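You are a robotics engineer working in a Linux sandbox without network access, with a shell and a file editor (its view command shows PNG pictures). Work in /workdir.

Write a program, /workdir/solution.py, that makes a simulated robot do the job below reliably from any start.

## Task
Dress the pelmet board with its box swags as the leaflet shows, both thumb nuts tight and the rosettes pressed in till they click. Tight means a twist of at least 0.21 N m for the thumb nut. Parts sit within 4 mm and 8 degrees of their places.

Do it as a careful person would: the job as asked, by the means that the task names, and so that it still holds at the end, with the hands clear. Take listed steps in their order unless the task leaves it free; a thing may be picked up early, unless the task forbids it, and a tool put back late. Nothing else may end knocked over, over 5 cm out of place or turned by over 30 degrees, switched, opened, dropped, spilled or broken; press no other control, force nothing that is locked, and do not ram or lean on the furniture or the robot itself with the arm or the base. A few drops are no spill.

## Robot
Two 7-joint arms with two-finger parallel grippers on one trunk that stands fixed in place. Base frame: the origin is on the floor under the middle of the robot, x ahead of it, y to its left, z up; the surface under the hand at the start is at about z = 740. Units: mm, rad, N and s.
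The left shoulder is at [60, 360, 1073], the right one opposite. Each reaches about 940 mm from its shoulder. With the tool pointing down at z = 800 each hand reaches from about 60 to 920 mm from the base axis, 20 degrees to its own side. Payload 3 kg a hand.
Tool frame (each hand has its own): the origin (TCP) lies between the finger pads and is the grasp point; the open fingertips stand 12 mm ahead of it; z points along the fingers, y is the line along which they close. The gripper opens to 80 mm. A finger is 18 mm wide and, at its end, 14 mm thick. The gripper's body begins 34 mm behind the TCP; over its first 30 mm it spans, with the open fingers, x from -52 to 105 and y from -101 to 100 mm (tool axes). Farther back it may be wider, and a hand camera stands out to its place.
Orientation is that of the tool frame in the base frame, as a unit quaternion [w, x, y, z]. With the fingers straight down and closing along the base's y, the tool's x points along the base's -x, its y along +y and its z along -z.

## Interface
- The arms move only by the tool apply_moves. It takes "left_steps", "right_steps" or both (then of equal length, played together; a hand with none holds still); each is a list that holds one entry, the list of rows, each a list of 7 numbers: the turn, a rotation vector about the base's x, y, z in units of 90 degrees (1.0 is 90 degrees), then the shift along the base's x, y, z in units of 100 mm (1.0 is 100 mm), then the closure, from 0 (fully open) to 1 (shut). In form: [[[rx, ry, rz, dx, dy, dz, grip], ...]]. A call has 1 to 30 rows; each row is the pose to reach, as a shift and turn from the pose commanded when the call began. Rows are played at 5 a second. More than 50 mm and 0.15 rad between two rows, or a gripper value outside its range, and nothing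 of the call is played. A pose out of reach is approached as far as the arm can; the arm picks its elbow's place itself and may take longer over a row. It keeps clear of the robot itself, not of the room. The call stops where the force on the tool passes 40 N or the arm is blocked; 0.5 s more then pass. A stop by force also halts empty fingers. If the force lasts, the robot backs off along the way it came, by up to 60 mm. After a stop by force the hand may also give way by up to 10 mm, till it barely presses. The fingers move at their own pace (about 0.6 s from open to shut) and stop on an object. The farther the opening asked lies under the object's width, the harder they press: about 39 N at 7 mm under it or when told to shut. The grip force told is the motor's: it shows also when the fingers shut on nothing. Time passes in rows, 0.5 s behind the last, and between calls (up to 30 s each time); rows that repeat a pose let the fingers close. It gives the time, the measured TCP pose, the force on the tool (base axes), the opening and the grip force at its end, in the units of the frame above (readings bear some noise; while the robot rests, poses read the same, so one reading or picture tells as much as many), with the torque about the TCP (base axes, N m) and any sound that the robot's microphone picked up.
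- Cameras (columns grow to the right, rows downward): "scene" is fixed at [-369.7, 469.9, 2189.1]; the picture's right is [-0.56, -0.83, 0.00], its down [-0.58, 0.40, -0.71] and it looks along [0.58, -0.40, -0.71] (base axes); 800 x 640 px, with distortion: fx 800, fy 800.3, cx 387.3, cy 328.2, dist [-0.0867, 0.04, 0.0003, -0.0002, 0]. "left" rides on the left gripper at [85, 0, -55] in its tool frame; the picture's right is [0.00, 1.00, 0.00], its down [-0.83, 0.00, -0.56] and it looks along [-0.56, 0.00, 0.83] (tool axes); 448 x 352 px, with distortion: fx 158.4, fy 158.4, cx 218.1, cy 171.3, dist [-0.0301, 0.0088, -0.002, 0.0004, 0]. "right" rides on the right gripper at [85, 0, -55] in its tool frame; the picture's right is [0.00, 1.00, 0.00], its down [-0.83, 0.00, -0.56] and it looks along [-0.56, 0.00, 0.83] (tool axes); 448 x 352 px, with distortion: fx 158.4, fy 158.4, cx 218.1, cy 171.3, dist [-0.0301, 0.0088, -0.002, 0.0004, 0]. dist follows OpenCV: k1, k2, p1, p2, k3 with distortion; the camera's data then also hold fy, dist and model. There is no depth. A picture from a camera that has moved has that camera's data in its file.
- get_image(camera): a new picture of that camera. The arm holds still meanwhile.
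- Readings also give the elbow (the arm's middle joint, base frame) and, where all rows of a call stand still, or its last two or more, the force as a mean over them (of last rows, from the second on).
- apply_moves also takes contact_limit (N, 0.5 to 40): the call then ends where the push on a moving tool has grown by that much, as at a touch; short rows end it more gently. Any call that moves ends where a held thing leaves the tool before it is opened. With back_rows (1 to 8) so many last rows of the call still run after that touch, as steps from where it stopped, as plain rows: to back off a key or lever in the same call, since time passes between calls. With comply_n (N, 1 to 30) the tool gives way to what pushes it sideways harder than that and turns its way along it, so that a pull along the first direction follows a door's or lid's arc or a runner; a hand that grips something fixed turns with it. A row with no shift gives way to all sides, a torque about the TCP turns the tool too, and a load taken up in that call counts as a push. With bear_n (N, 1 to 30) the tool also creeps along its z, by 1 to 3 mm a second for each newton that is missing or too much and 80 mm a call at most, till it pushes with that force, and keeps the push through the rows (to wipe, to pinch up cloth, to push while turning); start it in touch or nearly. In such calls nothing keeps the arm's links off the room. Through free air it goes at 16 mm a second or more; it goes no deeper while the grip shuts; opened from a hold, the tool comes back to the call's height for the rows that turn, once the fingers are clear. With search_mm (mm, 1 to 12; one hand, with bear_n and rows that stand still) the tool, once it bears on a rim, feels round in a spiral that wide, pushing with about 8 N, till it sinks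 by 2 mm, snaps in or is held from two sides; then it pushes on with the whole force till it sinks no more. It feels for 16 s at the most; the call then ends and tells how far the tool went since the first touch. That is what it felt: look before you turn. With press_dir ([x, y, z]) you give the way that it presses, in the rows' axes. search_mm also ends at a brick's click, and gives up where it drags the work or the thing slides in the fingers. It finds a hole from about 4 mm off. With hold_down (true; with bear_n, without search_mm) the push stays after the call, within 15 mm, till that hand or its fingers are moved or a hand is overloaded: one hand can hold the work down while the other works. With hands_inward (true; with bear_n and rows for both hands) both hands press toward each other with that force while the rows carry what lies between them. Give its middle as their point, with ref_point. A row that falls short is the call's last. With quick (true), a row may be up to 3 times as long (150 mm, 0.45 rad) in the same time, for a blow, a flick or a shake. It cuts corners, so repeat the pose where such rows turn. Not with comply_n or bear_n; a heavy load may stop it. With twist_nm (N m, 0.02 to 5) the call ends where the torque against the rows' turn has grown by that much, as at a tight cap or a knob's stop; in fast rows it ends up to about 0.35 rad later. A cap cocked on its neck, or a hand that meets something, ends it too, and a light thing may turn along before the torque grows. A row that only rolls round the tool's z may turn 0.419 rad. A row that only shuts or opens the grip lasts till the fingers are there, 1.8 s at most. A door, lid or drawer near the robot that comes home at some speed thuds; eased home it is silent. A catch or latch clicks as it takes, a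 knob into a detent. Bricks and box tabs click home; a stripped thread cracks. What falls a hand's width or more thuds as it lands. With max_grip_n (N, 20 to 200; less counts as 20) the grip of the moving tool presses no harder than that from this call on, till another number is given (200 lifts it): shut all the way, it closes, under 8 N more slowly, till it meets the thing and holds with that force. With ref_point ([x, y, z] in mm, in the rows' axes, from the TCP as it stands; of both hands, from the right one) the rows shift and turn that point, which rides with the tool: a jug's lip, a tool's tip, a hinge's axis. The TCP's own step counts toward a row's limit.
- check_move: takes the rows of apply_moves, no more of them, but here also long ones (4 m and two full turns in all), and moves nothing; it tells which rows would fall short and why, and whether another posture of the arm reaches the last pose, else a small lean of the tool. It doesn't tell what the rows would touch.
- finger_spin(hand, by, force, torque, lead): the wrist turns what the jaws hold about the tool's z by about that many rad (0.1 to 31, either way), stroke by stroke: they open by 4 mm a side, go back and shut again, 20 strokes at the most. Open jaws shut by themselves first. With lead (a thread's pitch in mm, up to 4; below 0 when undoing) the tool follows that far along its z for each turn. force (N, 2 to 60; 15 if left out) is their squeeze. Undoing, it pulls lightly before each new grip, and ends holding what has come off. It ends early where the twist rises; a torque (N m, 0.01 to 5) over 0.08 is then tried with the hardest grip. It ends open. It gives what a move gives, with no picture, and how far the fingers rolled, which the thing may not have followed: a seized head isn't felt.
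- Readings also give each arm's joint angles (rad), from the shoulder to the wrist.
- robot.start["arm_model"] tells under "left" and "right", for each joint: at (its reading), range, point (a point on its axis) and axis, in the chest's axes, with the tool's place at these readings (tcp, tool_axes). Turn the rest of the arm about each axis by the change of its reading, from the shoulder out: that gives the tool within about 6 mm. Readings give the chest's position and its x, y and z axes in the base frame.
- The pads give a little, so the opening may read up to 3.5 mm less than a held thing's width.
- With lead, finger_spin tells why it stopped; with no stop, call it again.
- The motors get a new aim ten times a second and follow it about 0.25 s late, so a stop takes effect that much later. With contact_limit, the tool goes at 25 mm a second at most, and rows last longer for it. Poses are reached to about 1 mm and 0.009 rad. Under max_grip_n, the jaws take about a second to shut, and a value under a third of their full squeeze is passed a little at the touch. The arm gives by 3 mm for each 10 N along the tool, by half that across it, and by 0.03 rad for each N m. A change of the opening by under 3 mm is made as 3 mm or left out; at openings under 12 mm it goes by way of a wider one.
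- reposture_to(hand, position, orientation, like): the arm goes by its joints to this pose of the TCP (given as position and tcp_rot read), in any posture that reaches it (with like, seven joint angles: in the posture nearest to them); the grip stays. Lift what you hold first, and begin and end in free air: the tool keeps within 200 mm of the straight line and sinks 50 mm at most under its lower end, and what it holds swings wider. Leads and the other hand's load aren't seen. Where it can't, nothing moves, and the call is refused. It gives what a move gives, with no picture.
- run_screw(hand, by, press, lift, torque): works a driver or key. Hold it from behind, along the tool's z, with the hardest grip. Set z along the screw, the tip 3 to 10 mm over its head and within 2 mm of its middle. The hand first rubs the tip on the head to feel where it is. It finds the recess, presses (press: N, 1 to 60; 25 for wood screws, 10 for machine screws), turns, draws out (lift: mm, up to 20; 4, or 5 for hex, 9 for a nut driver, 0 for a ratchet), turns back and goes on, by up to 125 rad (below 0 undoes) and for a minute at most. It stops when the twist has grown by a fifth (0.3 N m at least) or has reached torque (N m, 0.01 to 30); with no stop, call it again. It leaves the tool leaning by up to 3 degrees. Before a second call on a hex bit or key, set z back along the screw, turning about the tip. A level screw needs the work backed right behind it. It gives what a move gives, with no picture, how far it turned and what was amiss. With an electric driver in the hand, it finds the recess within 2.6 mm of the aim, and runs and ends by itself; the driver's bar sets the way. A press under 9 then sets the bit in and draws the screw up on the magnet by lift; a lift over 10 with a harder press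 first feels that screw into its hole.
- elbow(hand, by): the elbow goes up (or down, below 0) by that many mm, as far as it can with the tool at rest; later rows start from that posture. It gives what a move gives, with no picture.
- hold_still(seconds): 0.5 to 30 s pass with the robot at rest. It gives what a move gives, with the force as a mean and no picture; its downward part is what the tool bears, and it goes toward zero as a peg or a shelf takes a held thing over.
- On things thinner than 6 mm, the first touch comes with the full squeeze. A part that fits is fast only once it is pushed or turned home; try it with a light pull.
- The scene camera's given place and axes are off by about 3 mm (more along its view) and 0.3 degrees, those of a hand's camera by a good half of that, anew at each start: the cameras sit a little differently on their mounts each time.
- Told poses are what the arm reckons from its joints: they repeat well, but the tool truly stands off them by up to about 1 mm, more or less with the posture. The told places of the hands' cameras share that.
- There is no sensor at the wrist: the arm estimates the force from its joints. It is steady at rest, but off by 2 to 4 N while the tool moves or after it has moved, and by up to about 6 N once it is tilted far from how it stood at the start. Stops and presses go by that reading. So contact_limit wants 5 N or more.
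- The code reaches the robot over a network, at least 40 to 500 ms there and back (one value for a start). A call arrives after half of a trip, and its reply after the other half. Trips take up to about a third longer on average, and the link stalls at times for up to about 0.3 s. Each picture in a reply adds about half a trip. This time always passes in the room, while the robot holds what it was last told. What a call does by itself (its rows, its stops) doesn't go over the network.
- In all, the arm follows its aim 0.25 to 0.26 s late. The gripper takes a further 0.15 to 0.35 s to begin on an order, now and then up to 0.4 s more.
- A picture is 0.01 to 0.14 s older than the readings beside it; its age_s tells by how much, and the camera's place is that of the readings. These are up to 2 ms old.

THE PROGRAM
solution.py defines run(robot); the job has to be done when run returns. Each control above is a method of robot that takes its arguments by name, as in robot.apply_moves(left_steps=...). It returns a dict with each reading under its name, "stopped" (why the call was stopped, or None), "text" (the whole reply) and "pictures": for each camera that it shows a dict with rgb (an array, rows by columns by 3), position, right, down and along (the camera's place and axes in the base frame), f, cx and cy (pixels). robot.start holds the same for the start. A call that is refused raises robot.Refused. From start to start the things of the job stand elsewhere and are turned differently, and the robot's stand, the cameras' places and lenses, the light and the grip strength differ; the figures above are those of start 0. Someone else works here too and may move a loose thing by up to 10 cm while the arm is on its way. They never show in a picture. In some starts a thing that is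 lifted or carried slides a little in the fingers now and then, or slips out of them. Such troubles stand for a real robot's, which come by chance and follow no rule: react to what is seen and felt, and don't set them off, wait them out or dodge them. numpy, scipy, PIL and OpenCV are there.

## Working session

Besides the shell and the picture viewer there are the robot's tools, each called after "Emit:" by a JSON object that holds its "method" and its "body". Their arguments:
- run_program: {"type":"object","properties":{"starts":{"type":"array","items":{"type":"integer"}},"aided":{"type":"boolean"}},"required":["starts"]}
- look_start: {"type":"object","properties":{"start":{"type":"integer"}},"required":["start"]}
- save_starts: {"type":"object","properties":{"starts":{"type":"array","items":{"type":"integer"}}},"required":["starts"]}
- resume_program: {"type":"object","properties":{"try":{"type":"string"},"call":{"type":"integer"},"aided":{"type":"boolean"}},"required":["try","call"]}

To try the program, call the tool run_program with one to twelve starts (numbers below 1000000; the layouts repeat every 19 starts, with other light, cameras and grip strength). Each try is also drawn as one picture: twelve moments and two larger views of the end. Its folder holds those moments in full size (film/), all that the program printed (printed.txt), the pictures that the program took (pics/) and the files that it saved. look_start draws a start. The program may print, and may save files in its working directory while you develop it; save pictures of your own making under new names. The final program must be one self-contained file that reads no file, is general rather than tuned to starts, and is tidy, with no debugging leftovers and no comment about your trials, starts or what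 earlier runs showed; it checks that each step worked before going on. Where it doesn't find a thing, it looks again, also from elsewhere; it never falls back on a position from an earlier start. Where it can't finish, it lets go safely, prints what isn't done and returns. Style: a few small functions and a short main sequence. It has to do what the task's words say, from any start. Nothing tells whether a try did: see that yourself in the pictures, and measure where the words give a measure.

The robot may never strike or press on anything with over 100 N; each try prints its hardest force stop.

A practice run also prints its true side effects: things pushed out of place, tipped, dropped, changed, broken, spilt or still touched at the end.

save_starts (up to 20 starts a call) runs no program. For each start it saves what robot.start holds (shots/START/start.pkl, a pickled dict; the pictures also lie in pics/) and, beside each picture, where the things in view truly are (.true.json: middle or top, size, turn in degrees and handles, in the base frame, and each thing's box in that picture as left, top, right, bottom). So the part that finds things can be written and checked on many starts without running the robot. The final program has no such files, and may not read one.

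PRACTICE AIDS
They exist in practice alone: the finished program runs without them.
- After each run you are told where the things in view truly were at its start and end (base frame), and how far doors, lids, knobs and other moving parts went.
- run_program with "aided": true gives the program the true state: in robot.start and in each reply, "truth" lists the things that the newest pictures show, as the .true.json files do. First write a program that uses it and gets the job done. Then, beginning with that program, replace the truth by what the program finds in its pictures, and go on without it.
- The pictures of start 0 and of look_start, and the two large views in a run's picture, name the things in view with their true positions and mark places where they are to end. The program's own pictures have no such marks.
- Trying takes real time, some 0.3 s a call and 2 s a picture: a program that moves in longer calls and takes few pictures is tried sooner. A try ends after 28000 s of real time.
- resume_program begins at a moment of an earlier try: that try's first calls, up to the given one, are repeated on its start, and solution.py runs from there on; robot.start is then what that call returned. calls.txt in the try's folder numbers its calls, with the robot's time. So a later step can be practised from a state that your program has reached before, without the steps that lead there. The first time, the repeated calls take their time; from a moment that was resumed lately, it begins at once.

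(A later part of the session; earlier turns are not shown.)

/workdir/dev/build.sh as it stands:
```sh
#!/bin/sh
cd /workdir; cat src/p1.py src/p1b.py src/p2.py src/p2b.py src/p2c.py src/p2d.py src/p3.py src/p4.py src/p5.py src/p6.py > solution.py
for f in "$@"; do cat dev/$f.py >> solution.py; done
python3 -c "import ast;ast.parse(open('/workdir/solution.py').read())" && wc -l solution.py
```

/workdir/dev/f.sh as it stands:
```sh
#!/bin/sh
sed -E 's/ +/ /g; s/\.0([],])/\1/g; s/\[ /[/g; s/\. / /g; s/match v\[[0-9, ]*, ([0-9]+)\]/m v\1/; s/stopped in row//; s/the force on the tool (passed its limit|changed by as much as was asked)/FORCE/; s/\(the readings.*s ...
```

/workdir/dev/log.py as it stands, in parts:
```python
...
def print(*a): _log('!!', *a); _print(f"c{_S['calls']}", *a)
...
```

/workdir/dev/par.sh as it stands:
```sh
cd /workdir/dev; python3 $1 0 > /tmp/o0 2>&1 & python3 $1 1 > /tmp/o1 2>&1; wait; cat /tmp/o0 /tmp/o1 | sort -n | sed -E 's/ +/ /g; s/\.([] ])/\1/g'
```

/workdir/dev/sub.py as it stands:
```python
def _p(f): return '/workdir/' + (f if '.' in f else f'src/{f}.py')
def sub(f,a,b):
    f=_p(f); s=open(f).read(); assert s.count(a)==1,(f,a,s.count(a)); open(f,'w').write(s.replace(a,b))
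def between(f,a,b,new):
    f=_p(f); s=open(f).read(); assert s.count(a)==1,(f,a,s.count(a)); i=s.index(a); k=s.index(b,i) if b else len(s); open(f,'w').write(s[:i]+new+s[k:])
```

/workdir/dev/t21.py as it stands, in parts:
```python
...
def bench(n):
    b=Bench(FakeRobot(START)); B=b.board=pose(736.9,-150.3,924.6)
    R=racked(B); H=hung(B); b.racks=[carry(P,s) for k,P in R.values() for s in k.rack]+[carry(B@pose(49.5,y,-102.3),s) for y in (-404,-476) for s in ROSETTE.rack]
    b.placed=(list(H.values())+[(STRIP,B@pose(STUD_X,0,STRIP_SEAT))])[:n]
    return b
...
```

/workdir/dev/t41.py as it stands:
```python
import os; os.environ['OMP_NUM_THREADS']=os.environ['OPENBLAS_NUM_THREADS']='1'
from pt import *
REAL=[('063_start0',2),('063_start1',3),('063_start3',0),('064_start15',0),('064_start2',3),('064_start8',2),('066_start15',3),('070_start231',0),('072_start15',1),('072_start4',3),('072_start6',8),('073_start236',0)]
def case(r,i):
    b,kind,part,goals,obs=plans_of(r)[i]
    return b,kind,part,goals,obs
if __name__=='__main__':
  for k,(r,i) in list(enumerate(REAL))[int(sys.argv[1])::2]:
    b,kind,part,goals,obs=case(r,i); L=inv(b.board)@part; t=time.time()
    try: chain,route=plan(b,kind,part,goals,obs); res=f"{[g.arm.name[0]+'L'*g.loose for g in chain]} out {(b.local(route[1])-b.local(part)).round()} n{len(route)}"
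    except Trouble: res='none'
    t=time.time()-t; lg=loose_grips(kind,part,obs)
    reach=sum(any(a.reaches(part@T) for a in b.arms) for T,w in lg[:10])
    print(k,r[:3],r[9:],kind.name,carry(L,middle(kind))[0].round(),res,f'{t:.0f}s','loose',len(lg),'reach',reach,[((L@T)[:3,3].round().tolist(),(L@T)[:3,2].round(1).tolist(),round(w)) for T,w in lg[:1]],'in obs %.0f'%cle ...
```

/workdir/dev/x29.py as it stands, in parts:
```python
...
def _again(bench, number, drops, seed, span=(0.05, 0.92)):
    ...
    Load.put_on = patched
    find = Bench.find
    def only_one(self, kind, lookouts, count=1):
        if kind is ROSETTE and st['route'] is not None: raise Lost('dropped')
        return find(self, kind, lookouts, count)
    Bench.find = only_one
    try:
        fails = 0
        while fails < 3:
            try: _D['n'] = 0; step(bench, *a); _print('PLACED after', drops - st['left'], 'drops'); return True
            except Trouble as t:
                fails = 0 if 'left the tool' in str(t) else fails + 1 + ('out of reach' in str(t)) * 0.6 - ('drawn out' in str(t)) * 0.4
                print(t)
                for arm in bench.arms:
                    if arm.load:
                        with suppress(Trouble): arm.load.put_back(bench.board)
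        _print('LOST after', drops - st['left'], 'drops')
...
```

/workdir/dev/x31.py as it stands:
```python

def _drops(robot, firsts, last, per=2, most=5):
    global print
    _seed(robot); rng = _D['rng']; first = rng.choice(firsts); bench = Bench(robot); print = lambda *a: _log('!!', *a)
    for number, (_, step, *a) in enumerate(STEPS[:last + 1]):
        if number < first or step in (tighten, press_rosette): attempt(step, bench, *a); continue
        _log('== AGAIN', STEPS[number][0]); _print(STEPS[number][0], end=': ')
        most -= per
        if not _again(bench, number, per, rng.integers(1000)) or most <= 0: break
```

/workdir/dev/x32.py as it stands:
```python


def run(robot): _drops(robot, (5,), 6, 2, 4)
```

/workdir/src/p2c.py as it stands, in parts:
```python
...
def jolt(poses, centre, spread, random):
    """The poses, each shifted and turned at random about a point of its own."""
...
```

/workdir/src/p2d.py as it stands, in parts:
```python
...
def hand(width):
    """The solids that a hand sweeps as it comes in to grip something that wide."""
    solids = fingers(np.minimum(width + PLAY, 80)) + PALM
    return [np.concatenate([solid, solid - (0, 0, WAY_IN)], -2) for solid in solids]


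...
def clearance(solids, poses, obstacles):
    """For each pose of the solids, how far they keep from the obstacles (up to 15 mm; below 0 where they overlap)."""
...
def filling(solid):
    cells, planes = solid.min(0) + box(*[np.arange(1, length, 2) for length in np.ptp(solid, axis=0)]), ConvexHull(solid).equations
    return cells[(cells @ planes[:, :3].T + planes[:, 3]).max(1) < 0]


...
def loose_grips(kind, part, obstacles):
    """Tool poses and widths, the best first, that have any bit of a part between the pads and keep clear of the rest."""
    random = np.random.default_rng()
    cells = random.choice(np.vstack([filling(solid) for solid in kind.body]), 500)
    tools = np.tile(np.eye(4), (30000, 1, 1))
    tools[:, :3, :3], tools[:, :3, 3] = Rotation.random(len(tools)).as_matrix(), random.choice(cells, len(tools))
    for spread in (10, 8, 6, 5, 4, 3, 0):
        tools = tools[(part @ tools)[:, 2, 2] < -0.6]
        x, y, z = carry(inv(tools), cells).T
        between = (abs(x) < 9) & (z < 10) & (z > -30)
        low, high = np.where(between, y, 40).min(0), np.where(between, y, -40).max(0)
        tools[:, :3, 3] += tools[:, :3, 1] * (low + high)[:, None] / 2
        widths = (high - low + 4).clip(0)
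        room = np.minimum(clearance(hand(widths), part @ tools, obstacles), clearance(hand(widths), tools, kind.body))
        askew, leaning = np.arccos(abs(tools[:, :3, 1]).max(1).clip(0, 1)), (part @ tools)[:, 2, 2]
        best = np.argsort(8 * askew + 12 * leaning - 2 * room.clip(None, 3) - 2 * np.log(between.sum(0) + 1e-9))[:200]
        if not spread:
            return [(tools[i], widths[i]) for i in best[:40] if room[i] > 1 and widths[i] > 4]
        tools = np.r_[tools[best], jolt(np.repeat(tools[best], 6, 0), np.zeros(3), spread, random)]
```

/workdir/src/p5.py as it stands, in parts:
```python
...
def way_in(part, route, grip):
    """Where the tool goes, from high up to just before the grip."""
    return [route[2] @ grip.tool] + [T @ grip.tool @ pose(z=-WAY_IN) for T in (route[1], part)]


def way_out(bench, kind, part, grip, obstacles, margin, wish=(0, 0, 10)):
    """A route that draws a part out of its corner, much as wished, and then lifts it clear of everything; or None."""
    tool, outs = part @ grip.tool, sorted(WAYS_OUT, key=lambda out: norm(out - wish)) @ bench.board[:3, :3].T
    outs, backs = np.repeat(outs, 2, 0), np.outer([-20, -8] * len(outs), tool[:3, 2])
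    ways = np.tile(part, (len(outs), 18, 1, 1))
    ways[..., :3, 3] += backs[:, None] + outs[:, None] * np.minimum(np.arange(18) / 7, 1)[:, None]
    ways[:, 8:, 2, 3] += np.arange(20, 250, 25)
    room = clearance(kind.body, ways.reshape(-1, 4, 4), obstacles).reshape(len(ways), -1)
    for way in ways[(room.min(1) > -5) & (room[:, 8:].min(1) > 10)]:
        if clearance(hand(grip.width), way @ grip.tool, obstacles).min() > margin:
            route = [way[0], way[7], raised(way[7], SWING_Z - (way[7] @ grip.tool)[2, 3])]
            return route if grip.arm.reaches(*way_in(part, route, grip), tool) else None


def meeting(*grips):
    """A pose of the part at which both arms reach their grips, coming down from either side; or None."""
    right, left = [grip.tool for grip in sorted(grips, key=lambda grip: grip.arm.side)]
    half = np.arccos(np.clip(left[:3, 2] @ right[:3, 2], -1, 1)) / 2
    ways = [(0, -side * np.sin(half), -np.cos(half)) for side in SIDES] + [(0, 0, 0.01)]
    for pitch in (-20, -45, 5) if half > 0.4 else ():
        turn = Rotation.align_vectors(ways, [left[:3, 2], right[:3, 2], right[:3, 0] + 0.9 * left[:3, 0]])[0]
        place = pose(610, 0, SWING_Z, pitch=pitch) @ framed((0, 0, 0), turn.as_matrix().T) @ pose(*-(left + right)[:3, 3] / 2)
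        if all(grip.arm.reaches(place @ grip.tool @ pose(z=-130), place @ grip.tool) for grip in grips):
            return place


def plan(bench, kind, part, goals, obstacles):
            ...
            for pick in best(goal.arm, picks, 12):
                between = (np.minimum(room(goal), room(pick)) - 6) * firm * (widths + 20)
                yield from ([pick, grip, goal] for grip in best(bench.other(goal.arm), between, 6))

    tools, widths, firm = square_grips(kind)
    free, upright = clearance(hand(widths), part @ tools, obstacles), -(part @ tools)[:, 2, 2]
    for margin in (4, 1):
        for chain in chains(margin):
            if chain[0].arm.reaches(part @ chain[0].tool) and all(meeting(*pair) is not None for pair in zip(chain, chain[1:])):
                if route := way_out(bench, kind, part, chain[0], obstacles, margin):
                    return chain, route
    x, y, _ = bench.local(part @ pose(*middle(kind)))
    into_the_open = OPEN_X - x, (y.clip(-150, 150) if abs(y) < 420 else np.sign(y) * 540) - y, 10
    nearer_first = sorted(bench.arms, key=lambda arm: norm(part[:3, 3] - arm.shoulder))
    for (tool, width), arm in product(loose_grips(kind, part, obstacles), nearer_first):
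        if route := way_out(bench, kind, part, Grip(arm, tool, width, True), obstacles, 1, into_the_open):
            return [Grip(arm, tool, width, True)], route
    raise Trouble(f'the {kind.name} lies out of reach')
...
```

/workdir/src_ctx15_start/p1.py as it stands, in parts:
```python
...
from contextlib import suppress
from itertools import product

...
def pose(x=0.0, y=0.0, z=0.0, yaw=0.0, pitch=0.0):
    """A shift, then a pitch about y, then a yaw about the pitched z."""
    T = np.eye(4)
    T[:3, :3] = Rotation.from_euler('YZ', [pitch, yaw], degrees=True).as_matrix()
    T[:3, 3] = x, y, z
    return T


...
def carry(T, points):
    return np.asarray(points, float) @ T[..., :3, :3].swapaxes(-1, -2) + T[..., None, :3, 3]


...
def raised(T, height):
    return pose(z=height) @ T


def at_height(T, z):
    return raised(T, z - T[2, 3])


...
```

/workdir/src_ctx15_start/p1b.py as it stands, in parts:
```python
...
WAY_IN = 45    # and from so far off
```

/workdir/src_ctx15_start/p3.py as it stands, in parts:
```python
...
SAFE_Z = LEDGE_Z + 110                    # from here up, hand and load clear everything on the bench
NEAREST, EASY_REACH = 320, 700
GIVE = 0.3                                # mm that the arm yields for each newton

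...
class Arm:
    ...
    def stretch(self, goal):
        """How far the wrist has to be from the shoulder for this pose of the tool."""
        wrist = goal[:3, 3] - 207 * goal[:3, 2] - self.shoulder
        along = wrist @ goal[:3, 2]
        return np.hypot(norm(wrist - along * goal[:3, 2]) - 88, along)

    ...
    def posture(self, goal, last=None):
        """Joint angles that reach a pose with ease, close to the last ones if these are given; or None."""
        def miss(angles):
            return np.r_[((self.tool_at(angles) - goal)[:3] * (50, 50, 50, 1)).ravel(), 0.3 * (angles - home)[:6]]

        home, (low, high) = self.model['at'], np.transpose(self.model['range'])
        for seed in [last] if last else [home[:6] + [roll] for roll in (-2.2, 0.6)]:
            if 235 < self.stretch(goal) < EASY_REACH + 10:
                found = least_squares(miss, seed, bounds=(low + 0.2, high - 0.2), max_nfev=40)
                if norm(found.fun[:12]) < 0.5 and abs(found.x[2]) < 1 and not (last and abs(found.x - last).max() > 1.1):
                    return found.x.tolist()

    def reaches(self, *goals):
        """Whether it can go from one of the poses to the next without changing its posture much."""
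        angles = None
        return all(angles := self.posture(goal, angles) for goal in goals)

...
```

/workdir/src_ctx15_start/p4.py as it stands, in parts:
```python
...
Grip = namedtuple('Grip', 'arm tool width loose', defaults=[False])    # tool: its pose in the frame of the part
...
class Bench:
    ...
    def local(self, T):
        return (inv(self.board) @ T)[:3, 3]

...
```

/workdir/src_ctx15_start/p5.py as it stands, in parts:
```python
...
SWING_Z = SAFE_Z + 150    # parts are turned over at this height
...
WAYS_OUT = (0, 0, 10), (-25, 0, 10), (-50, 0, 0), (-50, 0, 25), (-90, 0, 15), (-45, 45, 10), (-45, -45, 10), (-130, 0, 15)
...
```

```bash
cd /workdir/dev; cat > t45.py <<'E'
from t41 import *
for k in map(int,sys.argv[1:]):
    b,kind,part,goals,obs=case(*REAL[k]); lg=loose_grips(kind,part,obs); a=b.arms[0]
    for tool,w in lg[:40:20]:
        T=part@tool; ang=None
        for name,G in (('grip',T),('pre',T@pose(z=-45)),('pre2',T@pose(z=-65)),('mid',raised(T@pose(z=-65),120)),('top',at_height(T,SWING_Z))):
            q=a.posture(G); print(k,name,round(a.stretch(G)),None if q is None else np.round(q,2))
E
python3 t45.py 8 > /tmp/o0 & python3 t45.py 10 3 > /tmp/o1; wait; cat /tmp/o0 /tmp/o1 | ./f.sh
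```

```text
8 grip 343 [-0.06 0.39 -0.08 2.61 -0.4 -0.06 0.59]
8 pre 323 [-0.56 0.25 0.35 2.64 -0.79 0.1 0.87]
8 pre2 316 [-0.64 0.17 0.47 2.69 -0.59 0.13 0.71]
8 mid 321 [-0.61 -0.26 0.59 2.69 0.26 0.49 0.07]
8 top 441 [-0.73 -0.56 0.55 2.29 0.32 1.15 -0.01]
8 grip 349 [-0.45 0.49 0.43 2.57 0.58 -0.22 0.4 ]
8 pre 323 [-0.43 0.31 0.46 2.63 0.82 -0.11 0.24]
8 pre2 313 [-0.52 0.23 0.48 2.71 0.47 -0.08 0.54]
8 mid 310 [-0.6 -0.21 0.55 2.71 0.52 0.35 0.57]
8 top 431 [-0.73 -0.54 0.51 2.32 0.43 1.04 0.67]
10 grip 471 [-0.07 0.66 0.05 2.19 -0 -0.18 0.05]
10 pre 440 [-0.06 0.53 0.14 2.26 0.65 -0.13 -0.52]
10 pre2 427 [-0.08 0.46 0.1 2.34 0.24 -0.13 -0.16]
10 mid 420 [0.03 0.15 -0.04 2.37 0.14 0.15 -0.05]
10 top 516 [0.04 -0.07 -0.07 2.02 0.03 0.73 0.05]
10 grip 468 [-0.29 0.65 0.23 1.97 -2.44 0.4 1.62]
10 pre 427 [-0.16 0.51 0.12 2.1 -2.45 0.37 1.72]
10 pre2 409 [-0.26 0.45 0.22 2.17 -2.42 0.39 1.66]
10 mid 382 [0.84 0.35 -0.71 2.47 0.52 -0.38 -0.89]
10 top 467 [-0 -0.08 -0.06 2.16 -0.68 0.31 -0.07]
3 grip 313 [0.7 0.44 -0.95 2.62 -1.07 0.03 1.88]
3 pre 295 [0.64 0.15 -0.86 2.67 -1.16 0.28 1.88]
3 pre2 289 [-0.51 0.03 0.31 2.69 -1.19 0.41 1.88]
3 mid 298 [-0.87 -0.48 0.81 2.77 -0.12 0.51 0.99]
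3 top 408 [-0.81 -0.67 0.57 2.42 -0.01 1.02 0.68]
3 grip 316 [0.8 0.52 -0.87 2.72 -0.06 -0.07 1.37]
3 pre 297 None
3 pre2 291 None
3 mid 297 [-0.92 -0.46 0.86 2.78 -0.04 0.49 1.23]
3 top 411 [-0.89 -0.7 0.62 2.4 0.09 1.06 0.91]
```

```bash
cd /workdir/dev; python3 - <<'E'
from sub import *
sub('p3','''                if norm(found.fun[:12]) < 0.5 and abs(found.x[2]) < 1 and not (last and abs(found.x - last).max() > 1.1):
''','''                flipped = abs(found.x[2]) > 1 or last and abs(found.x - last)[::2].max() > 1.1
                if norm(found.fun[:12]) < 0.5 and not flipped:
''')
E
sh par.sh t41.py | cut -c1-100
```

```text
0 063 0 swag [ -36 57 -169] ['rL'] out [-124 9 21] n3 16s loose 0 reach 0 [] in obs -3
1 063 1 swag [ -83 -173 -166] ['rL'] out [-58 44 21] n3 18s loose 22 reach 10 [([-148.0, -144.0, -14
2 063 3 swag [ -49 166 -164] ['lL'] out [-85 -7 21] n3 12s loose 3 reach 3 [([-80.0, 95.0, -150.0], 
3 064 15 tail [ -58 231 -152] none 34s loose 40 reach 10 [([-85.0, 184.0, -142.0], [0.1, -0.1, -1.0]
4 064 2 tail [ -7 -174 -174] none 12s loose 0 reach 0 [] in obs -3
5 064 8 tail [ -33 130 -174] ['lL'] out [-123 -1 29] n3 13s loose 40 reach 10 [([-61.0, 54.0, -135.0
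6 066 15 tail [-144 149 -137] none 36s loose 40 reach 0 [([-187.0, 86.0, -145.0], [0.2, -0.0, -1.0],
7 070 231 tail [ -32 -243 -177] none 10s loose 0 reach 0 [] in obs -3
8 072 15 tail [ -73 301 -179] none 31s loose 40 reach 10 [([-89.0, 242.0, -153.0], [0.1, 0.3, -0.9],
9 072 4 tail [-104 -317 -151] ['r', 'l', 'r'] out [-2 46 23] n3 2s loose 40 reach 10 [([-141.0, -250
10 072 6 tail [ -12 -301 -152] ['rL'] out [-127 156 21] n3 16s loose 36 reach 10 [([-57.0, -227.0, -
11 073 236 bell [ -70 350 -123] ['lL'] out [ -88 -160 21] n3 11s loose 40 reach 10 [([-81.0, 343.0, 
```

```bash
cd /workdir/dev; cat > t46.py <<'E'
from t41 import *
def lg2(kind, part, obstacles, W, spreads, N=30000, keep=200, kids=6):
    random = np.random.default_rng()
    cells = random.choice(np.vstack([filling(solid) for solid in kind.body]), 500)
    tools = np.tile(np.eye(4), (N, 1, 1))
    tools[:, :3, :3], tools[:, :3, 3] = Rotation.random(len(tools)).as_matrix(), random.choice(cells, len(tools))
    for spread in spreads:
        tools = tools[(part @ tools)[:, 2, 2] < -0.6]
        x, y, z = carry(inv(tools), cells).T
        between = (abs(x) < 9) & (z < 10) & (z > -30)
        low, high = np.where(between, y, 40).min(0), np.where(between, y, -40).max(0)
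        tools[:, :3, 3] += tools[:, :3, 1] * (low + high)[:, None] / 2
        widths = (high - low + 4).clip(0)
        room = np.minimum(clearance(hand(widths), part @ tools, obstacles), clearance(hand(widths), tools, kind.body))
        askew, leaning = np.arccos(abs(tools[:, :3, 1]).max(1).clip(0, 1)), (part @ tools)[:, 2, 2]
        best = np.argsort(8 * askew + 12 * leaning - 2 * room.clip(None, 3) - W*room.clip(None,1.5) - 2 * np.log(between.sum(0) + 1e-9)+1000*(widths<5))[:keep]
        if not spread:
            ok=[i for i in best[:40] if room[i] > 1 and widths[i] > 4]; i=best[0]
            return f'{len(ok)}:{room[i]:.0f}/{between[:,i].sum()}/{np.degrees(askew[i]):.0f}'
        tools = np.r_[tools[best], jolt(np.repeat(tools[best], kids, 0), np.zeros(3), spread, random)]
for k in [0,2,4,5,7,10][int(sys.argv[1])::2]:
    b,kind,part,goals,obs=case(*REAL[k])
    for name,a in (('W0',(0,(10,8,6,5,4,3,0))),('W4',(4,(10,8,6,5,4,3,0))),('W4 long',(4,(14,12,10,9,8,7,6,5,4,3,2,0),10000))):
        t=time.time(); print(k,name,[lg2(kind,part,obs,*a) for _ in range(4)],f'{(time.time()-t)/4:.0f}s',flush=True)
E
sh par.sh t46.py | tr -d "'"
```

```text
0 W0 [0:-1/7/8, 0:-0/11/16, 0:-0/12/20, 0:-0/10/22] 12s
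0 W4 [0:-0/8/24, 0:-1/6/13, 5:1/12/27, 0:0/3/18] 11s
0 W4 long [9:2/8/29, 0:1/4/10, 9:1/3/3, 0:1/2/22] 14s
2 W0 [2:1/19/19, 2:0/11/15, 0:1/13/19, 0:1/9/17] 8s
2 W4 [7:1/15/22, 3:1/16/33, 1:1/4/23, 3:1/11/28] 8s
2 W4 long [21:1/12/20, 35:2/8/28, 5:1/4/24, 0:1/14/19] 9s
4 W0 [0:-10/122/7, 0:-10/117/1, 0:-10/115/3, 0:-10/156/1] 10s
4 W4 [0:-10/102/11, 18:2/2/26, 0:-10/61/3, 0:1/2/25] 11s
4 W4 long [0:-10/131/4, 0:-10/136/1, 0:-10/151/5, 0:-10/142/2] 12s
5 W0 [19:3/5/26, 3:1/12/23, 20:3/8/26, 0:1/29/21] 10s
5 W4 [40:3/4/22, 40:3/8/29, 40:3/5/23, 35:2/15/30] 11s
5 W4 long [39:3/4/22, 40:2/20/24, 40:2/18/30, 40:3/5/17] 13s
7 W0 [0:-2/22/10, 1:-2/24/10, 0:-3/31/10, 0:-3/20/18] 9s
7 W4 [4:1/8/37, 40:3/3/20, 0:0/40/30, 0:-2/50/33] 9s
7 W4 long [40:3/3/24, 39:2/4/29, 40:3/5/23, 40:2/4/7] 10s
10 W0 [22:2/30/32, 21:3/2/7, 1:0/16/11, 23:0/21/11] 14s
10 W4 [40:3/2/7, 40:3/31/38, 40:2/8/12, 40:3/8/14] 14s
10 W4 long [40:3/38/34, 40:3/5/16, 40:4/5/14, 40:3/6/15] 16s
```

```bash
cd /workdir/dev; python3 - <<'E'
from sub import *
sub('p2d','for spread in (10, 8, 6, 5, 4, 3, 0):','for spread in (14, 12, 10, 8, 7, 6, 5, 4, 3, 2, 0):')
sub('p2d','np.tile(np.eye(4), (30000, 1, 1))','np.tile(np.eye(4), (15000, 1, 1))')
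sub('p2d','''        best = np.argsort(8 * askew + 12 * leaning - 2 * room.clip(None, 3) - 2 * np.log(between.sum(0) + 1e-9))[:200]''',
'''        best = np.argsort((4 - room).clip(0) ** 2 + 8 * askew + 12 * leaning - 2 * np.log(between.sum(0) + 1e-30))[:200]''')
sub('p5','''    for way in ways[(room.min(1) > -5) & (room[:, 8:].min(1) > 10)]:
        if clearance(hand(grip.width), way @ grip.tool, obstacles).min() > margin:
''','''    for way in ways[(room.min(1) > -5) & (room[:, 8:].min(1) > 10)]:
        cramped = min(grip.arm.stretch(T @ grip.tool @ pose(z=-WAY_IN)) for T in way[7:]) < LEAST_REACH
        if not cramped and clearance(hand(grip.width), way @ grip.tool, obstacles).min() > margin:
''')
sub('p3','NEAREST, EASY_REACH = 320, 700\n','LEAST_REACH, EASY_REACH = 235, 700       # from shoulder to wrist\nNEAREST = 320                             # from shoulder to tool, in plan\n')
sub('p3','if 235 < self.stretch(goal)','if LEAST_REACH < self.stretch(goal)')
E
sh par.sh t41.py | cut -c1-100
```

```text
0 063 0 swag [ -36 57 -169] ['rL'] out [-128 7 39] n3 16s loose 0 reach 0 [] in obs -3
1 063 1 swag [ -83 -173 -166] ['rL'] out [-59 44 21] n3 20s loose 40 reach 10 [([-74.0, -77.0, -148.
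2 063 3 swag [ -49 166 -164] ['lL'] out [-80 -7 22] n3 12s loose 40 reach 10 [([-56.0, 72.0, -148.0]
3 064 15 tail [ -58 231 -152] none 34s loose 40 reach 7 [([-64.0, 155.0, -120.0], [0.5, -0.2, -0.9],
4 064 2 tail [ -7 -174 -174] none 12s loose 40 reach 10 [([-56.0, -105.0, -130.0], [0.6, 0.0, -0.8],
5 064 8 tail [ -33 130 -174] ['lL'] out [-124 -0 29] n3 16s loose 40 reach 10 [([-67.0, 53.0, -133.0
6 066 15 tail [-144 149 -137] none 43s loose 40 reach 0 [([-188.0, 85.0, -146.0], [0.1, -0.1, -1.0],
7 070 231 tail [ -32 -243 -177] none 37s loose 40 reach 10 [([-59.0, -170.0, -135.0], [0.6, -0.2, -0
8 072 15 tail [ -73 301 -179] none 40s loose 40 reach 10 [([-101.0, 235.0, -146.0], [0.2, 0.1, -1.0]
9 072 4 tail [-104 -317 -151] ['r', 'l', 'r'] out [-2 46 23] n3 2s loose 40 reach 10 [([-140.0, -251
10 072 6 tail [ -12 -301 -152] ['rL'] out [-130 158 20] n3 27s loose 36 reach 10 [([-58.0, -222.0, -
11 073 236 bell [ -70 350 -123] ['lL'] out [ -83 -162 23] n3 13s loose 40 reach 10 [([-79.0, 344.0, 
```

```bash
cd /workdir/dev; cat > t43.py <<'E'
from t41 import *
for k in map(int,sys.argv[1:]):
    b,kind,part,goals,obs=case(*REAL[k]); lg=loose_grips(kind,part,obs); L=inv(b.board)@part; a=b.arms[0]
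    for tool,w in lg[:40:20]:
        grip=Grip(a,tool,w,True); T=part@tool
        outs=WAYS_OUT@b.board[:3,:3].T
        outs, backs = np.repeat(outs, 2, 0), np.outer([-20, -8] * len(outs), T[:3, 2])
        ways = np.tile(part, (len(outs), 18, 1, 1))
        ways[..., :3, 3] += backs[:, None] + outs[:, None] * np.minimum(np.arange(18) / 7, 1)[:, None]
        ways[:, 8:, 2, 3] += np.arange(20, 250, 25)
        room = clearance(kind.body, ways.reshape(-1, 4, 4), obs).reshape(len(ways), -1)
        ok=(room.min(1) > -5) & (room[:, 8:].min(1) > 10)
        hc=np.array([clearance(hand(w), way @ tool, obs) for way in ways[ok]])
        good=ways[ok][hc.min(1)>1] if len(hc) else []
        print(k,(L@tool)[:3,2].round(1),'part ok',ok.sum(),'best',round(room.min(1).max()),'hand ok',len(good))
        for y in good[::max(len(good)//3,1)][:3]:
            ang=None; qs=[]
            for G in way_in(part,[y[0],y[7],raised(y[7], SWING_Z - (y[7] @ tool)[2, 3])],grip)+[T]:
                ang=a.posture(G,ang); qs.append(None if ang is None else np.round(ang,1)[[0,2,4,5,6]].tolist())
                if ang is None: qs.append(('free',a.posture(G) and np.round(a.posture(G),1)[[0,2,4,5,6]].tolist(),round(a.stretch(G)))); break
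            print('   ',(b.local(y[7])-b.local(part)).round(),qs)
E
python3 t43.py 4 7 > /tmp/o0 & python3 t43.py 8 3 > /tmp/o1; wait; cat /tmp/o0 /tmp/o1 | tr -d "," | ./f.sh 190
```

```text
7 [0.5 -0 -0.8] part ok 10 best 0 hand ok 10
 [-61 0 20.] [[0.0 0.0 -0.1 0.6 0.4] [0.4 -0.2 0.0 -0.4 0.4] [0.2 -0.1 0.2 -0.3 0.2] [0.2 -0.1 0.1 -0.3 0.3]]
 [-84 0 29.] [[0.0 0.0 -0.1 0.6 0.4] None ('free' None 336)]
 [-131 0 20.] [[-0.3 0.4 0.2 0.6 0.2] None ('free' None 294)]
7 [0.5 -0.1 -0.8] part ok 10 best 0 hand ok 10
 [-61 1 20.] [[0.0 0.1 -0.2 0.6 0.4] None ('free' [0.4 -0.2 0.4 -0.4 0] 363)]
 [-84 1 29.] [[-0.0 0.1 -0.2 0.6 0.4] None ('free' [0.5 -0.3 0.2 -0.4 0.2] 338)]
 [-131 1 20.] [[-0.0 0.1 -0.1 0.6 0.3] None ('free' None 297)]
8 [0.2 -0 -1 ] part ok 45 best 11 hand ok 28
 [-4 1 22.] [[-0.7 0.6 0.2 1.2 0] None ('free' [-0.6 0.5 -1.0 0.3 1] 332)]
 [-29 -44 41.] [[-0.7 0.5 0.2 1.2 -0.1] [-0.9 0.8 -0.9 0.3 0.9] [-0.7 0.5 -1.2 0.4 1.2] [-0.6 0.4 -1.4 0.4 1.3]]
 [-54 -159 22.] [[-0.8 0.4 0.2 1.3 -0.4] None ('free' None 195)]
8 [0.3 -0.1 -0.9] part ok 46 best 9 hand ok 31
 [-6 2 22.] [[-0.7 0.7 0.1 1.1 0] None ('free' [-0.6 0.5 -1.1 0.5 1.2] 330)]
 [-28 1 30.] [[-0.7 0.6 0.1 1.2 0] None ('free' [-0.6 0.6 -1.1 0.4 1.2] 315)]
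 [-56 -98 41.] [[-0.8 0.5 0.2 1.2 -0.2] None ('free' None 221)]
3 [0.4 -0.2 -0.9] part ok 84 best 9 hand ok 76
 [-8 4 21.] [[-0.8 0.6 -0.0 1.0 0.7] None ('free' [0.3 -0.5 -1.1 0.4 1.9] 293)]
 [-28 2 10.] [[-0.8 0.6 0.0 1.1 0.7] None ('free' None 279)]
 [-58 -96 21.] [[-0.9 0.5 0.2 1.1 0.4] None ('free' None 191)]
3 [0.4 -0.2 -0.9] part ok 84 best 9 hand ok 76
 [-8 4 21.] [[-0.8 0.6 -0.0 1.0 0.7] None ('free' None 293)]
 [-28 2 10.] [[-0.8 0.6 0.0 1.1 0.7] None ('free' None 279)]
 [-58 -96 21.] [[-0.9 0.5 0.2 1.1 0.4] None ('free' None 190)]
```

```bash
cd /workdir/dev; python3 - <<'E'
from sub import *
between('p5','def way_out(','def meeting(','''def way_out(bench, kind, part, grip, obstacles, margin, wish=(0, 0, 10)):
    """A route that draws a part out of its corner, much as wished, and then lifts it clear of everything; or None."""
    tool, outs = part @ grip.tool, sorted(WAYS_OUT, key=lambda out: norm(out - wish)) @ bench.board[:3, :3].T
    if not grip.arm.reaches(tool @ pose(z=-WAY_IN), tool):
        return None
    outs, backs = np.repeat(outs, 2, 0), np.outer([-20, -8] * len(outs), tool[:3, 2])
    ways = np.tile(part, (len(outs), 18, 1, 1))
    ways[..., :3, 3] += backs[:, None] + outs[:, None] * np.minimum(np.arange(18) / 7, 1)[:, None]
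    ways[:, 8:, 2, 3] += np.arange(20, 250, 25)
    room = clearance(kind.body, ways.reshape(-1, 4, 4), obstacles).reshape(len(ways), -1)
    for way in ways[(room.min(1) > -5) & (room[:, 8:].min(1) > 10)]:
        if clearance(hand(grip.width), way @ grip.tool, obstacles).min() > margin:
            route = [way[0], way[7], raised(way[7], SWING_Z - (way[7] @ grip.tool)[2, 3])]
            if grip.arm.reaches(*way_in(part, route, grip), tool):
                return route


''')
sub('p5','''            if chain[0].arm.reaches(part @ chain[0].tool) and all(meeting(*pair) is not None for pair in zip(chain, chain[1:])):
''','''            if chain[0].arm.reaches(part @ chain[0].tool) and all(meeting(*pair) is not None for pair in pairwise(chain)):
''')
sub('p1','from itertools import product','from itertools import pairwise, product')
sub('p2d','for i in best[:40] if','for i in best[:60:5] if')
sub('p3','LEAST_REACH, EASY_REACH = 235, 700       # from shoulder to wrist\nNEAREST = 320                             # from shoulder to tool, in plan\n','LEAST_REACH, EASY_REACH = 235, 700        # from shoulder to wrist\nNEAREST = 320                             # from shoulder to tool, in plan\n')
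E
sh par.sh t41.py | cut -c1-90
```

```text
0 063 0 swag [ -36 57 -169] none 20s loose 12 reach 10 [([-60.0, 151.0, -153.0], [0.2, -0.
1 063 1 swag [ -83 -173 -166] ['rL'] out [-60 44 39] n3 24s loose 12 reach 10 [([-110.0, -
2 063 3 swag [ -49 166 -164] ['lL'] out [-82 -93 22] n3 15s loose 12 reach 10 [([-74.0, 74
3 064 15 tail [ -58 231 -152] ['rL'] out [-26 -45 11] n3 19s loose 12 reach 8 [([-68.0, 15
4 064 2 tail [ -7 -174 -174] none 14s loose 12 reach 10 [([-61.0, -105.0, -135.0], [0.5, -
5 064 8 tail [ -33 130 -174] ['rL'] out [-83 -1 29] n3 16s loose 12 reach 10 [([-66.0, 57.
6 066 15 tail [-144 149 -137] none 21s loose 12 reach 0 [([-189.0, 84.0, -145.0], [0.2, -0
7 070 231 tail [ -32 -243 -177] ['rL'] out [-61 -1 39] n3 14s loose 0 reach 0 [] in obs -3
8 072 15 tail [ -73 301 -179] ['rL'] out [-28 -52 41] n3 17s loose 12 reach 10 [([-100.0, 
9 072 4 tail [-104 -317 -151] ['r', 'l', 'r'] out [-2 46 23] n3 2s loose 12 reach 10 [([-1
10 072 6 tail [ -12 -301 -152] none 34s loose 12 reach 10 [([-55.0, -225.0, -145.0], [0.4,
11 073 236 bell [ -70 350 -123] ['lL'] out [ -84 -162 23] n3 13s loose 12 reach 10 [([-67.
```

```bash
cd /workdir; sed -i 's/^def run(robot): _drops.*/def run(robot): _drops(robot, (2, 3, 4, 4), 4, 3, 6)/' dev/x32.py; sed -i 's/while fails < 3:/while fails < 3.5:/' dev/x31.py; dev/build.sh log drop x29 x31 x32
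```

```text
1729 solution.py
```

Emit:
{"method": "run_program", "body": {"starts": [0,1,2,3,4,5,6,7,8,15], "aided": true}}

```text
start 0: the program ran to its end; ended at 996 s after 427 calls; force stops 0; side effects: none; picture: runs/074_start0/film.png
truly, at the start (base frame, mm): sample swag middle [587.0, 235.0, 815.0], turned -90.0 degrees; sample swag middle [587.0, -535.0, 815.0], turned -90.0 degrees; pleated tail middle [733.0, 160.0, 832.0], turned -90.0 degrees; pleated tail middle [733.0, -460.0, 832.0], turned -90.0 degrees; fabric bell middle [732.0, 260.0, 858.0], turned -90.0 degrees; cover strip middle [647.0, -173.0, 756.0], turned -90.0 degrees; thumb nut middle [576.0, -149.0, 747.0], turned -62.0 degrees; gold rosette middle [760.0, -554.0, 814.0], turned -90.0 degrees; thumb nut middle [548.0, -91.0, 747.0], turned -84.0 degrees; gold rosette middle [760.0, -626.0, 814.0], turned -90.0 degrees
truly, at the end (base frame, mm): sample swag middle [726.0, -36.0, 870.0], turned -90.0 degrees; sample swag middle [727.0, -264.0, 870.0], turned -90.0 degrees; pleated tail middle [733.0, 160.0, 832.0], turned -90.0 degrees; pleated tail middle [733.0, -460.0, 832.0], turned -90.0 degrees; fabric bell middle [722.0, -149.0, 877.0], turned -92.0 degrees; cover strip middle [600.0, -172.0, 756.0], turned -90.0 degrees; thumb nut middle [543.0, -300.0, 747.0], turned -68.0 degrees; gold rosette middle [760.0, -554.0, 814.0], turned -90.0 degrees; thumb nut middle [544.0, -50.0, 747.0], turned -66.0 degrees; gold rosette middle [760.0, -626.0, 814.0], turned -90.0 degrees; pelmet leaflet middle [1069.0, -150.0, 973.0], turned -90.0 degrees
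the bell: PLACED after 3 drops

start 1: the program ran to its end; ended at 698 s after 242 calls; force stops 0; side effects: none; picture: runs/074_start1/film.png
truly, at the start (base frame, mm): sample swag middle [587.0, 235.0, 815.0], turned -90.0 degrees; sample swag middle [587.0, -535.0, 815.0], turned -90.0 degrees; pleated tail middle [733.0, 160.0, 832.0], turned -90.0 degrees; pleated tail middle [733.0, -460.0, 832.0], turned -90.0 degrees; fabric bell middle [732.0, 260.0, 858.0], turned -90.0 degrees; cover strip middle [665.0, -131.0, 756.0], turned -95.0 degrees; thumb nut middle [560.0, -51.0, 747.0], turned -120.0 degrees; gold rosette middle [760.0, -554.0, 814.0], turned -90.0 degrees; thumb nut middle [583.0, -154.0, 747.0], turned -87.0 degrees; gold rosette middle [760.0, -626.0, 814.0], turned -90.0 degrees
truly, at the end (base frame, mm): sample swag middle [727.0, -36.0, 870.0], turned -90.0 degrees; sample swag middle [565.0, -297.0, 760.0], turned -102.0 degrees; pleated tail middle [733.0, 160.0, 832.0], turned -90.0 degrees; pleated tail middle [733.0, -460.0, 832.0], turned -90.0 degrees; fabric bell middle [732.0, 260.0, 858.0], turned -90.0 degrees; cover strip middle [578.0, -130.0, 752.0], turned -91.0 degrees; thumb nut middle [539.0, -7.0, 747.0], turned -114.0 degrees; gold rosette middle [760.0, -554.0, 814.0], turned -90.0 degrees; gold rosette middle [760.0, -626.0, 814.0], turned -90.0 degrees
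the right swag: LOST after 1 drops

start 2: the program ran to its end; ended at 1519 s after 544 calls; force stops 0; side effects: none; picture: runs/074_start2/film.png
truly, at the start (base frame, mm): sample swag middle [587.0, 235.0, 815.0], turned -90.0 degrees; sample swag middle [587.0, -535.0, 815.0], turned -90.0 degrees; pleated tail middle [733.0, 160.0, 832.0], turned -90.0 degrees; pleated tail middle [733.0, -460.0, 832.0], turned -90.0 degrees; fabric bell middle [732.0, 260.0, 858.0], turned -90.0 degrees; cover strip middle [650.0, -170.0, 756.0], turned -90.0 degrees; thumb nut middle [586.0, -142.0, 747.0], turned -96.0 degrees; gold rosette middle [761.0, -554.0, 814.0], turned -90.0 degrees; thumb nut middle [573.0, -209.0, 747.0], turned -102.0 degrees; gold rosette middle [761.0, -626.0, 814.0], turned -90.0 degrees
truly, at the end (base frame, mm): sample swag middle [727.0, -36.0, 870.0], turned -90.0 degrees; sample swag middle [727.0, -265.0, 870.0], turned -90.0 degrees; pleated tail middle [733.0, 160.0, 832.0], turned -90.0 degrees; pleated tail middle [733.0, -460.0, 832.0], turned -90.0 degrees; fabric bell middle [723.0, -150.0, 877.0], turned -90.0 degrees; cover strip middle [585.0, -170.0, 753.0], turned -85.0 degrees; thumb nut middle [532.0, -45.0, 747.0], turned -108.0 degrees; gold rosette middle [761.0, -554.0, 814.0], turned -90.0 degrees; thumb nut middle [543.0, -295.0, 747.0], turned -103.0 degrees; gold rosette middle [761.0, -626.0, 814.0], turned -90.0 degrees; pelmet leaflet middle [1069.0, -150.0, 973.0], turned -90.0 degrees
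the bell: PLACED after 3 drops

start 3: the program ran to its end; ended at 2671 s after 786 calls; force stops 1, the hardest at 52 N; side effects: pm nut1 on the floor; pm rest2 is still touched; picture: runs/074_start3/film.png
truly, at the start (base frame, mm): sample swag middle [587.0, 235.0, 815.0], turned -90.0 degrees; sample swag middle [587.0, -535.0, 815.0], turned -90.0 degrees; pleated tail middle [733.0, 160.0, 832.0], turned -90.0 degrees; pleated tail middle [733.0, -460.0, 832.0], turned -90.0 degrees; fabric bell middle [732.0, 260.0, 858.0], turned -90.0 degrees; cover strip middle [657.0, -127.0, 756.0], turned -90.0 degrees; thumb nut middle [576.0, -159.0, 747.0], turned -100.0 degrees; gold rosette middle [760.0, -554.0, 814.0], turned -90.0 degrees; thumb nut middle [569.0, -102.0, 747.0], turned -119.0 degrees; gold rosette middle [760.0, -626.0, 814.0], turned -90.0 degrees
truly, at the end (base frame, mm): sample swag middle [727.0, -37.0, 870.0], turned -90.0 degrees; sample swag middle [689.0, -278.0, 771.0], turned -98.0 degrees; pleated tail middle [733.0, 160.0, 832.0], turned -89.0 degrees; fabric bell middle [732.0, 260.0, 858.0], turned -90.0 degrees; cover strip middle [619.0, -152.0, 752.0], turned -55.0 degrees; thumb nut middle [543.0, -252.0, 747.0], turned -100.0 degrees; gold rosette middle [760.0, -626.0, 814.0], turned -90.0 degrees
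the left swag: PLACED after 3 drops
the right swag: LOST after 1 drops

start 4: the program ran to its end; ended at 375 s after 174 calls; force stops 0; side effects: pm swag l on the floor; picture: runs/074_start4/film.png
truly, at the start (base frame, mm): sample swag middle [587.0, 235.0, 815.0], turned -90.0 degrees; sample swag middle [587.0, -535.0, 815.0], turned -90.0 degrees; pleated tail middle [733.0, 160.0, 832.0], turned -90.0 degrees; pleated tail middle [733.0, -460.0, 832.0], turned -90.0 degrees; fabric bell middle [732.0, 260.0, 858.0], turned -90.0 degrees; cover strip middle [667.0, -142.0, 756.0], turned -99.0 degrees; thumb nut middle [555.0, -64.0, 747.0], turned -104.0 degrees; gold rosette middle [760.0, -554.0, 814.0], turned -90.0 degrees; thumb nut middle [551.0, -140.0, 747.0], turned -95.0 degrees; gold rosette middle [760.0, -626.0, 814.0], turned -90.0 degrees
truly, at the end (base frame, mm): sample swag middle [366.0, 148.0, 25.0], turned -120.0 degrees; sample swag middle [587.0, -535.0, 815.0], turned -90.0 degrees; pleated tail middle [733.0, 160.0, 832.0], turned -90.0 degrees; pleated tail middle [733.0, -460.0, 832.0], turned -90.0 degrees; fabric bell middle [732.0, 260.0, 858.0], turned -90.0 degrees; cover strip middle [586.0, -143.0, 753.0], turned -91.0 degrees; thumb nut middle [543.0, -18.0, 747.0], turned -105.0 degrees; gold rosette middle [760.0, -554.0, 814.0], turned -90.0 degrees; thumb nut middle [543.0, -268.0, 747.0], turned -96.0 degrees; gold rosette middle [760.0, -626.0, 814.0], turned -90.0 degrees
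the left swag: LOST after 1 drops

start 5: the program ran to its end; ended at 2851 s after 966 calls; force stops 0; side effects: pm strip on the floor; pm nut0 on the floor; picture: runs/074_start5/film.png
truly, at the start (base frame, mm): sample swag middle [587.0, 235.0, 815.0], turned -90.0 degrees; sample swag middle [587.0, -535.0, 815.0], turned -90.0 degrees; pleated tail middle [733.0, 160.0, 832.0], turned -90.0 degrees; pleated tail middle [733.0, -460.0, 832.0], turned -90.0 degrees; fabric bell middle [732.0, 260.0, 858.0], turned -90.0 degrees; cover strip middle [641.0, -157.0, 756.0], turned -87.0 degrees; thumb nut middle [552.0, -100.0, 747.0], turned -100.0 degrees; gold rosette middle [760.0, -554.0, 814.0], turned -90.0 degrees; thumb nut middle [552.0, -173.0, 747.0], turned -115.0 degrees; gold rosette middle [760.0, -626.0, 814.0], turned -90.0 degrees
truly, at the end (base frame, mm): sample swag middle [727.0, -37.0, 870.0], turned -90.0 degrees; sample swag middle [695.0, -734.0, 809.0], turned 114.0 degrees; pleated tail middle [733.0, 160.0, 832.0], turned -90.0 degrees; pleated tail middle [733.0, -461.0, 832.0], turned -90.0 degrees; fabric bell middle [732.0, 260.0, 858.0], turned -90.0 degrees; gold rosette middle [760.0, -554.0, 814.0], turned -90.0 degrees; gold rosette middle [760.0, -626.0, 814.0], turned -90.0 degrees
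the left swag: PLACED after 3 drops
the right swag: LOST after 3 drops

start 6: the program ran to its end; ended at 568 s after 211 calls; force stops 0; side effects: pm swag r on the floor; picture: runs/074_start6/film.png
truly, at the start (base frame, mm): sample swag middle [587.0, 235.0, 815.0], turned -90.0 degrees; sample swag middle [587.0, -535.0, 815.0], turned -90.0 degrees; pleated tail middle [733.0, 160.0, 832.0], turned -90.0 degrees; pleated tail middle [733.0, -460.0, 832.0], turned -90.0 degrees; fabric bell middle [732.0, 260.0, 858.0], turned -90.0 degrees; cover strip middle [679.0, -151.0, 756.0], turned -88.0 degrees; thumb nut middle [558.0, -123.0, 747.0], turned -122.0 degrees; gold rosette middle [760.0, -554.0, 814.0], turned -90.0 degrees; thumb nut middle [561.0, -233.0, 747.0], turned -81.0 degrees; gold rosette middle [760.0, -626.0, 814.0], turned -90.0 degrees
truly, at the end (base frame, mm): sample swag middle [726.0, -36.0, 870.0], turned -90.0 degrees; sample swag middle [290.0, -655.0, 25.0], turned -140.0 degrees; pleated tail middle [733.0, 160.0, 832.0], turned -90.0 degrees; pleated tail middle [733.0, -460.0, 832.0], turned -90.0 degrees; fabric bell middle [732.0, 260.0, 858.0], turned -90.0 degrees; cover strip middle [585.0, -150.0, 753.0], turned -90.0 degrees; thumb nut middle [542.0, -26.0, 747.0], turned -121.0 degrees; gold rosette middle [760.0, -554.0, 814.0], turned -90.0 degrees; thumb nut middle [541.0, -275.0, 747.0], turned -81.0 degrees; gold rosette middle [760.0, -626.0, 814.0], turned -90.0 degrees
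the right swag: LOST after 1 drops

start 7: the program ran to its end; ended at 795 s after 274 calls; force stops 0; side effects: none; picture: runs/074_start7/film.png
truly, at the start (base frame, mm): sample swag middle [587.0, 235.0, 815.0], turned -90.0 degrees; sample swag middle [587.0, -535.0, 815.0], turned -90.0 degrees; pleated tail middle [733.0, 160.0, 832.0], turned -90.0 degrees; pleated tail middle [733.0, -460.0, 832.0], turned -90.0 degrees; fabric bell middle [732.0, 260.0, 858.0], turned -90.0 degrees; cover strip middle [650.0, -135.0, 756.0], turned -86.0 degrees; thumb nut middle [554.0, -52.0, 747.0], turned -74.0 degrees; gold rosette middle [760.0, -554.0, 814.0], turned -90.0 degrees; thumb nut middle [550.0, -140.0, 747.0], turned -80.0 degrees; gold rosette middle [760.0, -626.0, 814.0], turned -90.0 degrees; pelmet leaflet middle [1068.0, -148.0, 973.0], turned -90.0 degrees
truly, at the end (base frame, mm): sample swag middle [727.0, -37.0, 870.0], turned -90.0 degrees; sample swag middle [684.0, -208.0, 757.0], turned -91.0 degrees; pleated tail middle [733.0, 160.0, 832.0], turned -90.0 degrees; pleated tail middle [733.0, -460.0, 832.0], turned -90.0 degrees; fabric bell middle [732.0, 260.0, 858.0], turned -90.0 degrees; cover strip middle [573.0, -130.0, 752.0], turned -93.0 degrees; thumb nut middle [539.0, -10.0, 747.0], turned -71.0 degrees; gold rosette middle [760.0, -554.0, 814.0], turned -90.0 degrees; thumb nut middle [526.0, -259.0, 747.0], turned -71.0 degrees; gold rosette middle [760.0, -626.0, 814.0], turned -90.0 degrees
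the right swag: LOST after 1 drops

start 8: the program ran to its end; ended at 1060 s after 430 calls; force stops 0; side effects: pm nut0 on the floor; picture: runs/074_start8/film.png
truly, at the start (base frame, mm): sample swag middle [587.0, 235.0, 815.0], turned -90.0 degrees; sample swag middle [587.0, -535.0, 815.0], turned -90.0 degrees; pleated tail middle [733.0, 160.0, 832.0], turned -90.0 degrees; pleated tail middle [733.0, -460.0, 832.0], turned -90.0 degrees; fabric bell middle [732.0, 260.0, 858.0], turned -90.0 degrees; cover strip middle [645.0, -171.0, 756.0], turned -91.0 degrees; thumb nut middle [560.0, -121.0, 747.0], turned -105.0 degrees; gold rosette middle [760.0, -554.0, 814.0], turned -90.0 degrees; thumb nut middle [556.0, -189.0, 747.0], turned -74.0 degrees; gold rosette middle [760.0, -626.0, 814.0], turned -90.0 degrees
truly, at the end (base frame, mm): sample swag middle [727.0, -36.0, 870.0], turned -90.0 degrees; sample swag middle [727.0, -265.0, 870.0], turned -90.0 degrees; pleated tail middle [733.0, 160.0, 832.0], turned -90.0 degrees; pleated tail middle [733.0, -460.0, 832.0], turned -90.0 degrees; fabric bell middle [723.0, -151.0, 877.0], turned -90.0 degrees; cover strip middle [560.0, -172.0, 752.0], turned -83.0 degrees; gold rosette middle [760.0, -554.0, 814.0], turned -90.0 degrees; thumb nut middle [536.0, -298.0, 747.0], turned -62.0 degrees; gold rosette middle [760.0, -626.0, 814.0], turned -90.0 degrees; pelmet leaflet middle [1069.0, -150.0, 973.0], turned -90.0 degrees
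the bell: PLACED after 3 drops

start 15: the program ran to its end; ended at 785 s after 289 calls; force stops 0; side effects: none; picture: runs/074_start15/film.png
truly, at the start (base frame, mm): sample swag middle [581.0, -249.0, 815.0], turned -135.0 degrees; sample swag middle [37.0, -793.0, 815.0], turned -135.0 degrees; pleated tail middle [632.0, -405.0, 832.0], turned -135.0 degrees; pleated tail middle [193.0, -844.0, 832.0], turned -135.0 degrees; fabric bell middle [701.0, -334.0, 858.0], turned -135.0 degrees; cover strip middle [365.0, -569.0, 756.0], turned -137.0 degrees; thumb nut middle [324.0, -480.0, 747.0], turned -151.0 degrees; gold rosette middle [146.0, -930.0, 814.0], turned -135.0 degrees; thumb nut middle [244.0, -556.0, 747.0], turned -119.0 degrees; gold rosette middle [95.0, -980.0, 814.0], turned -135.0 degrees
truly, at the end (base frame, mm): sample swag middle [488.0, -540.0, 870.0], turned -135.0 degrees; sample swag middle [80.0, -667.0, 744.0], turned -133.0 degrees; pleated tail middle [632.0, -405.0, 832.0], turned -135.0 degrees; pleated tail middle [193.0, -844.0, 832.0], turned -135.0 degrees; fabric bell middle [701.0, -334.0, 858.0], turned -135.0 degrees; cover strip middle [326.0, -497.0, 753.0], turned -135.0 degrees; thumb nut middle [371.0, -395.0, 747.0], turned -145.0 degrees; gold rosette middle [146.0, -930.0, 814.0], turned -135.0 degrees; thumb nut middle [191.0, -573.0, 747.0], turned -112.0 degrees; gold rosette middle [95.0, -980.0, 814.0], turned -135.0 degrees
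the right swag: LOST after 2 drops
```

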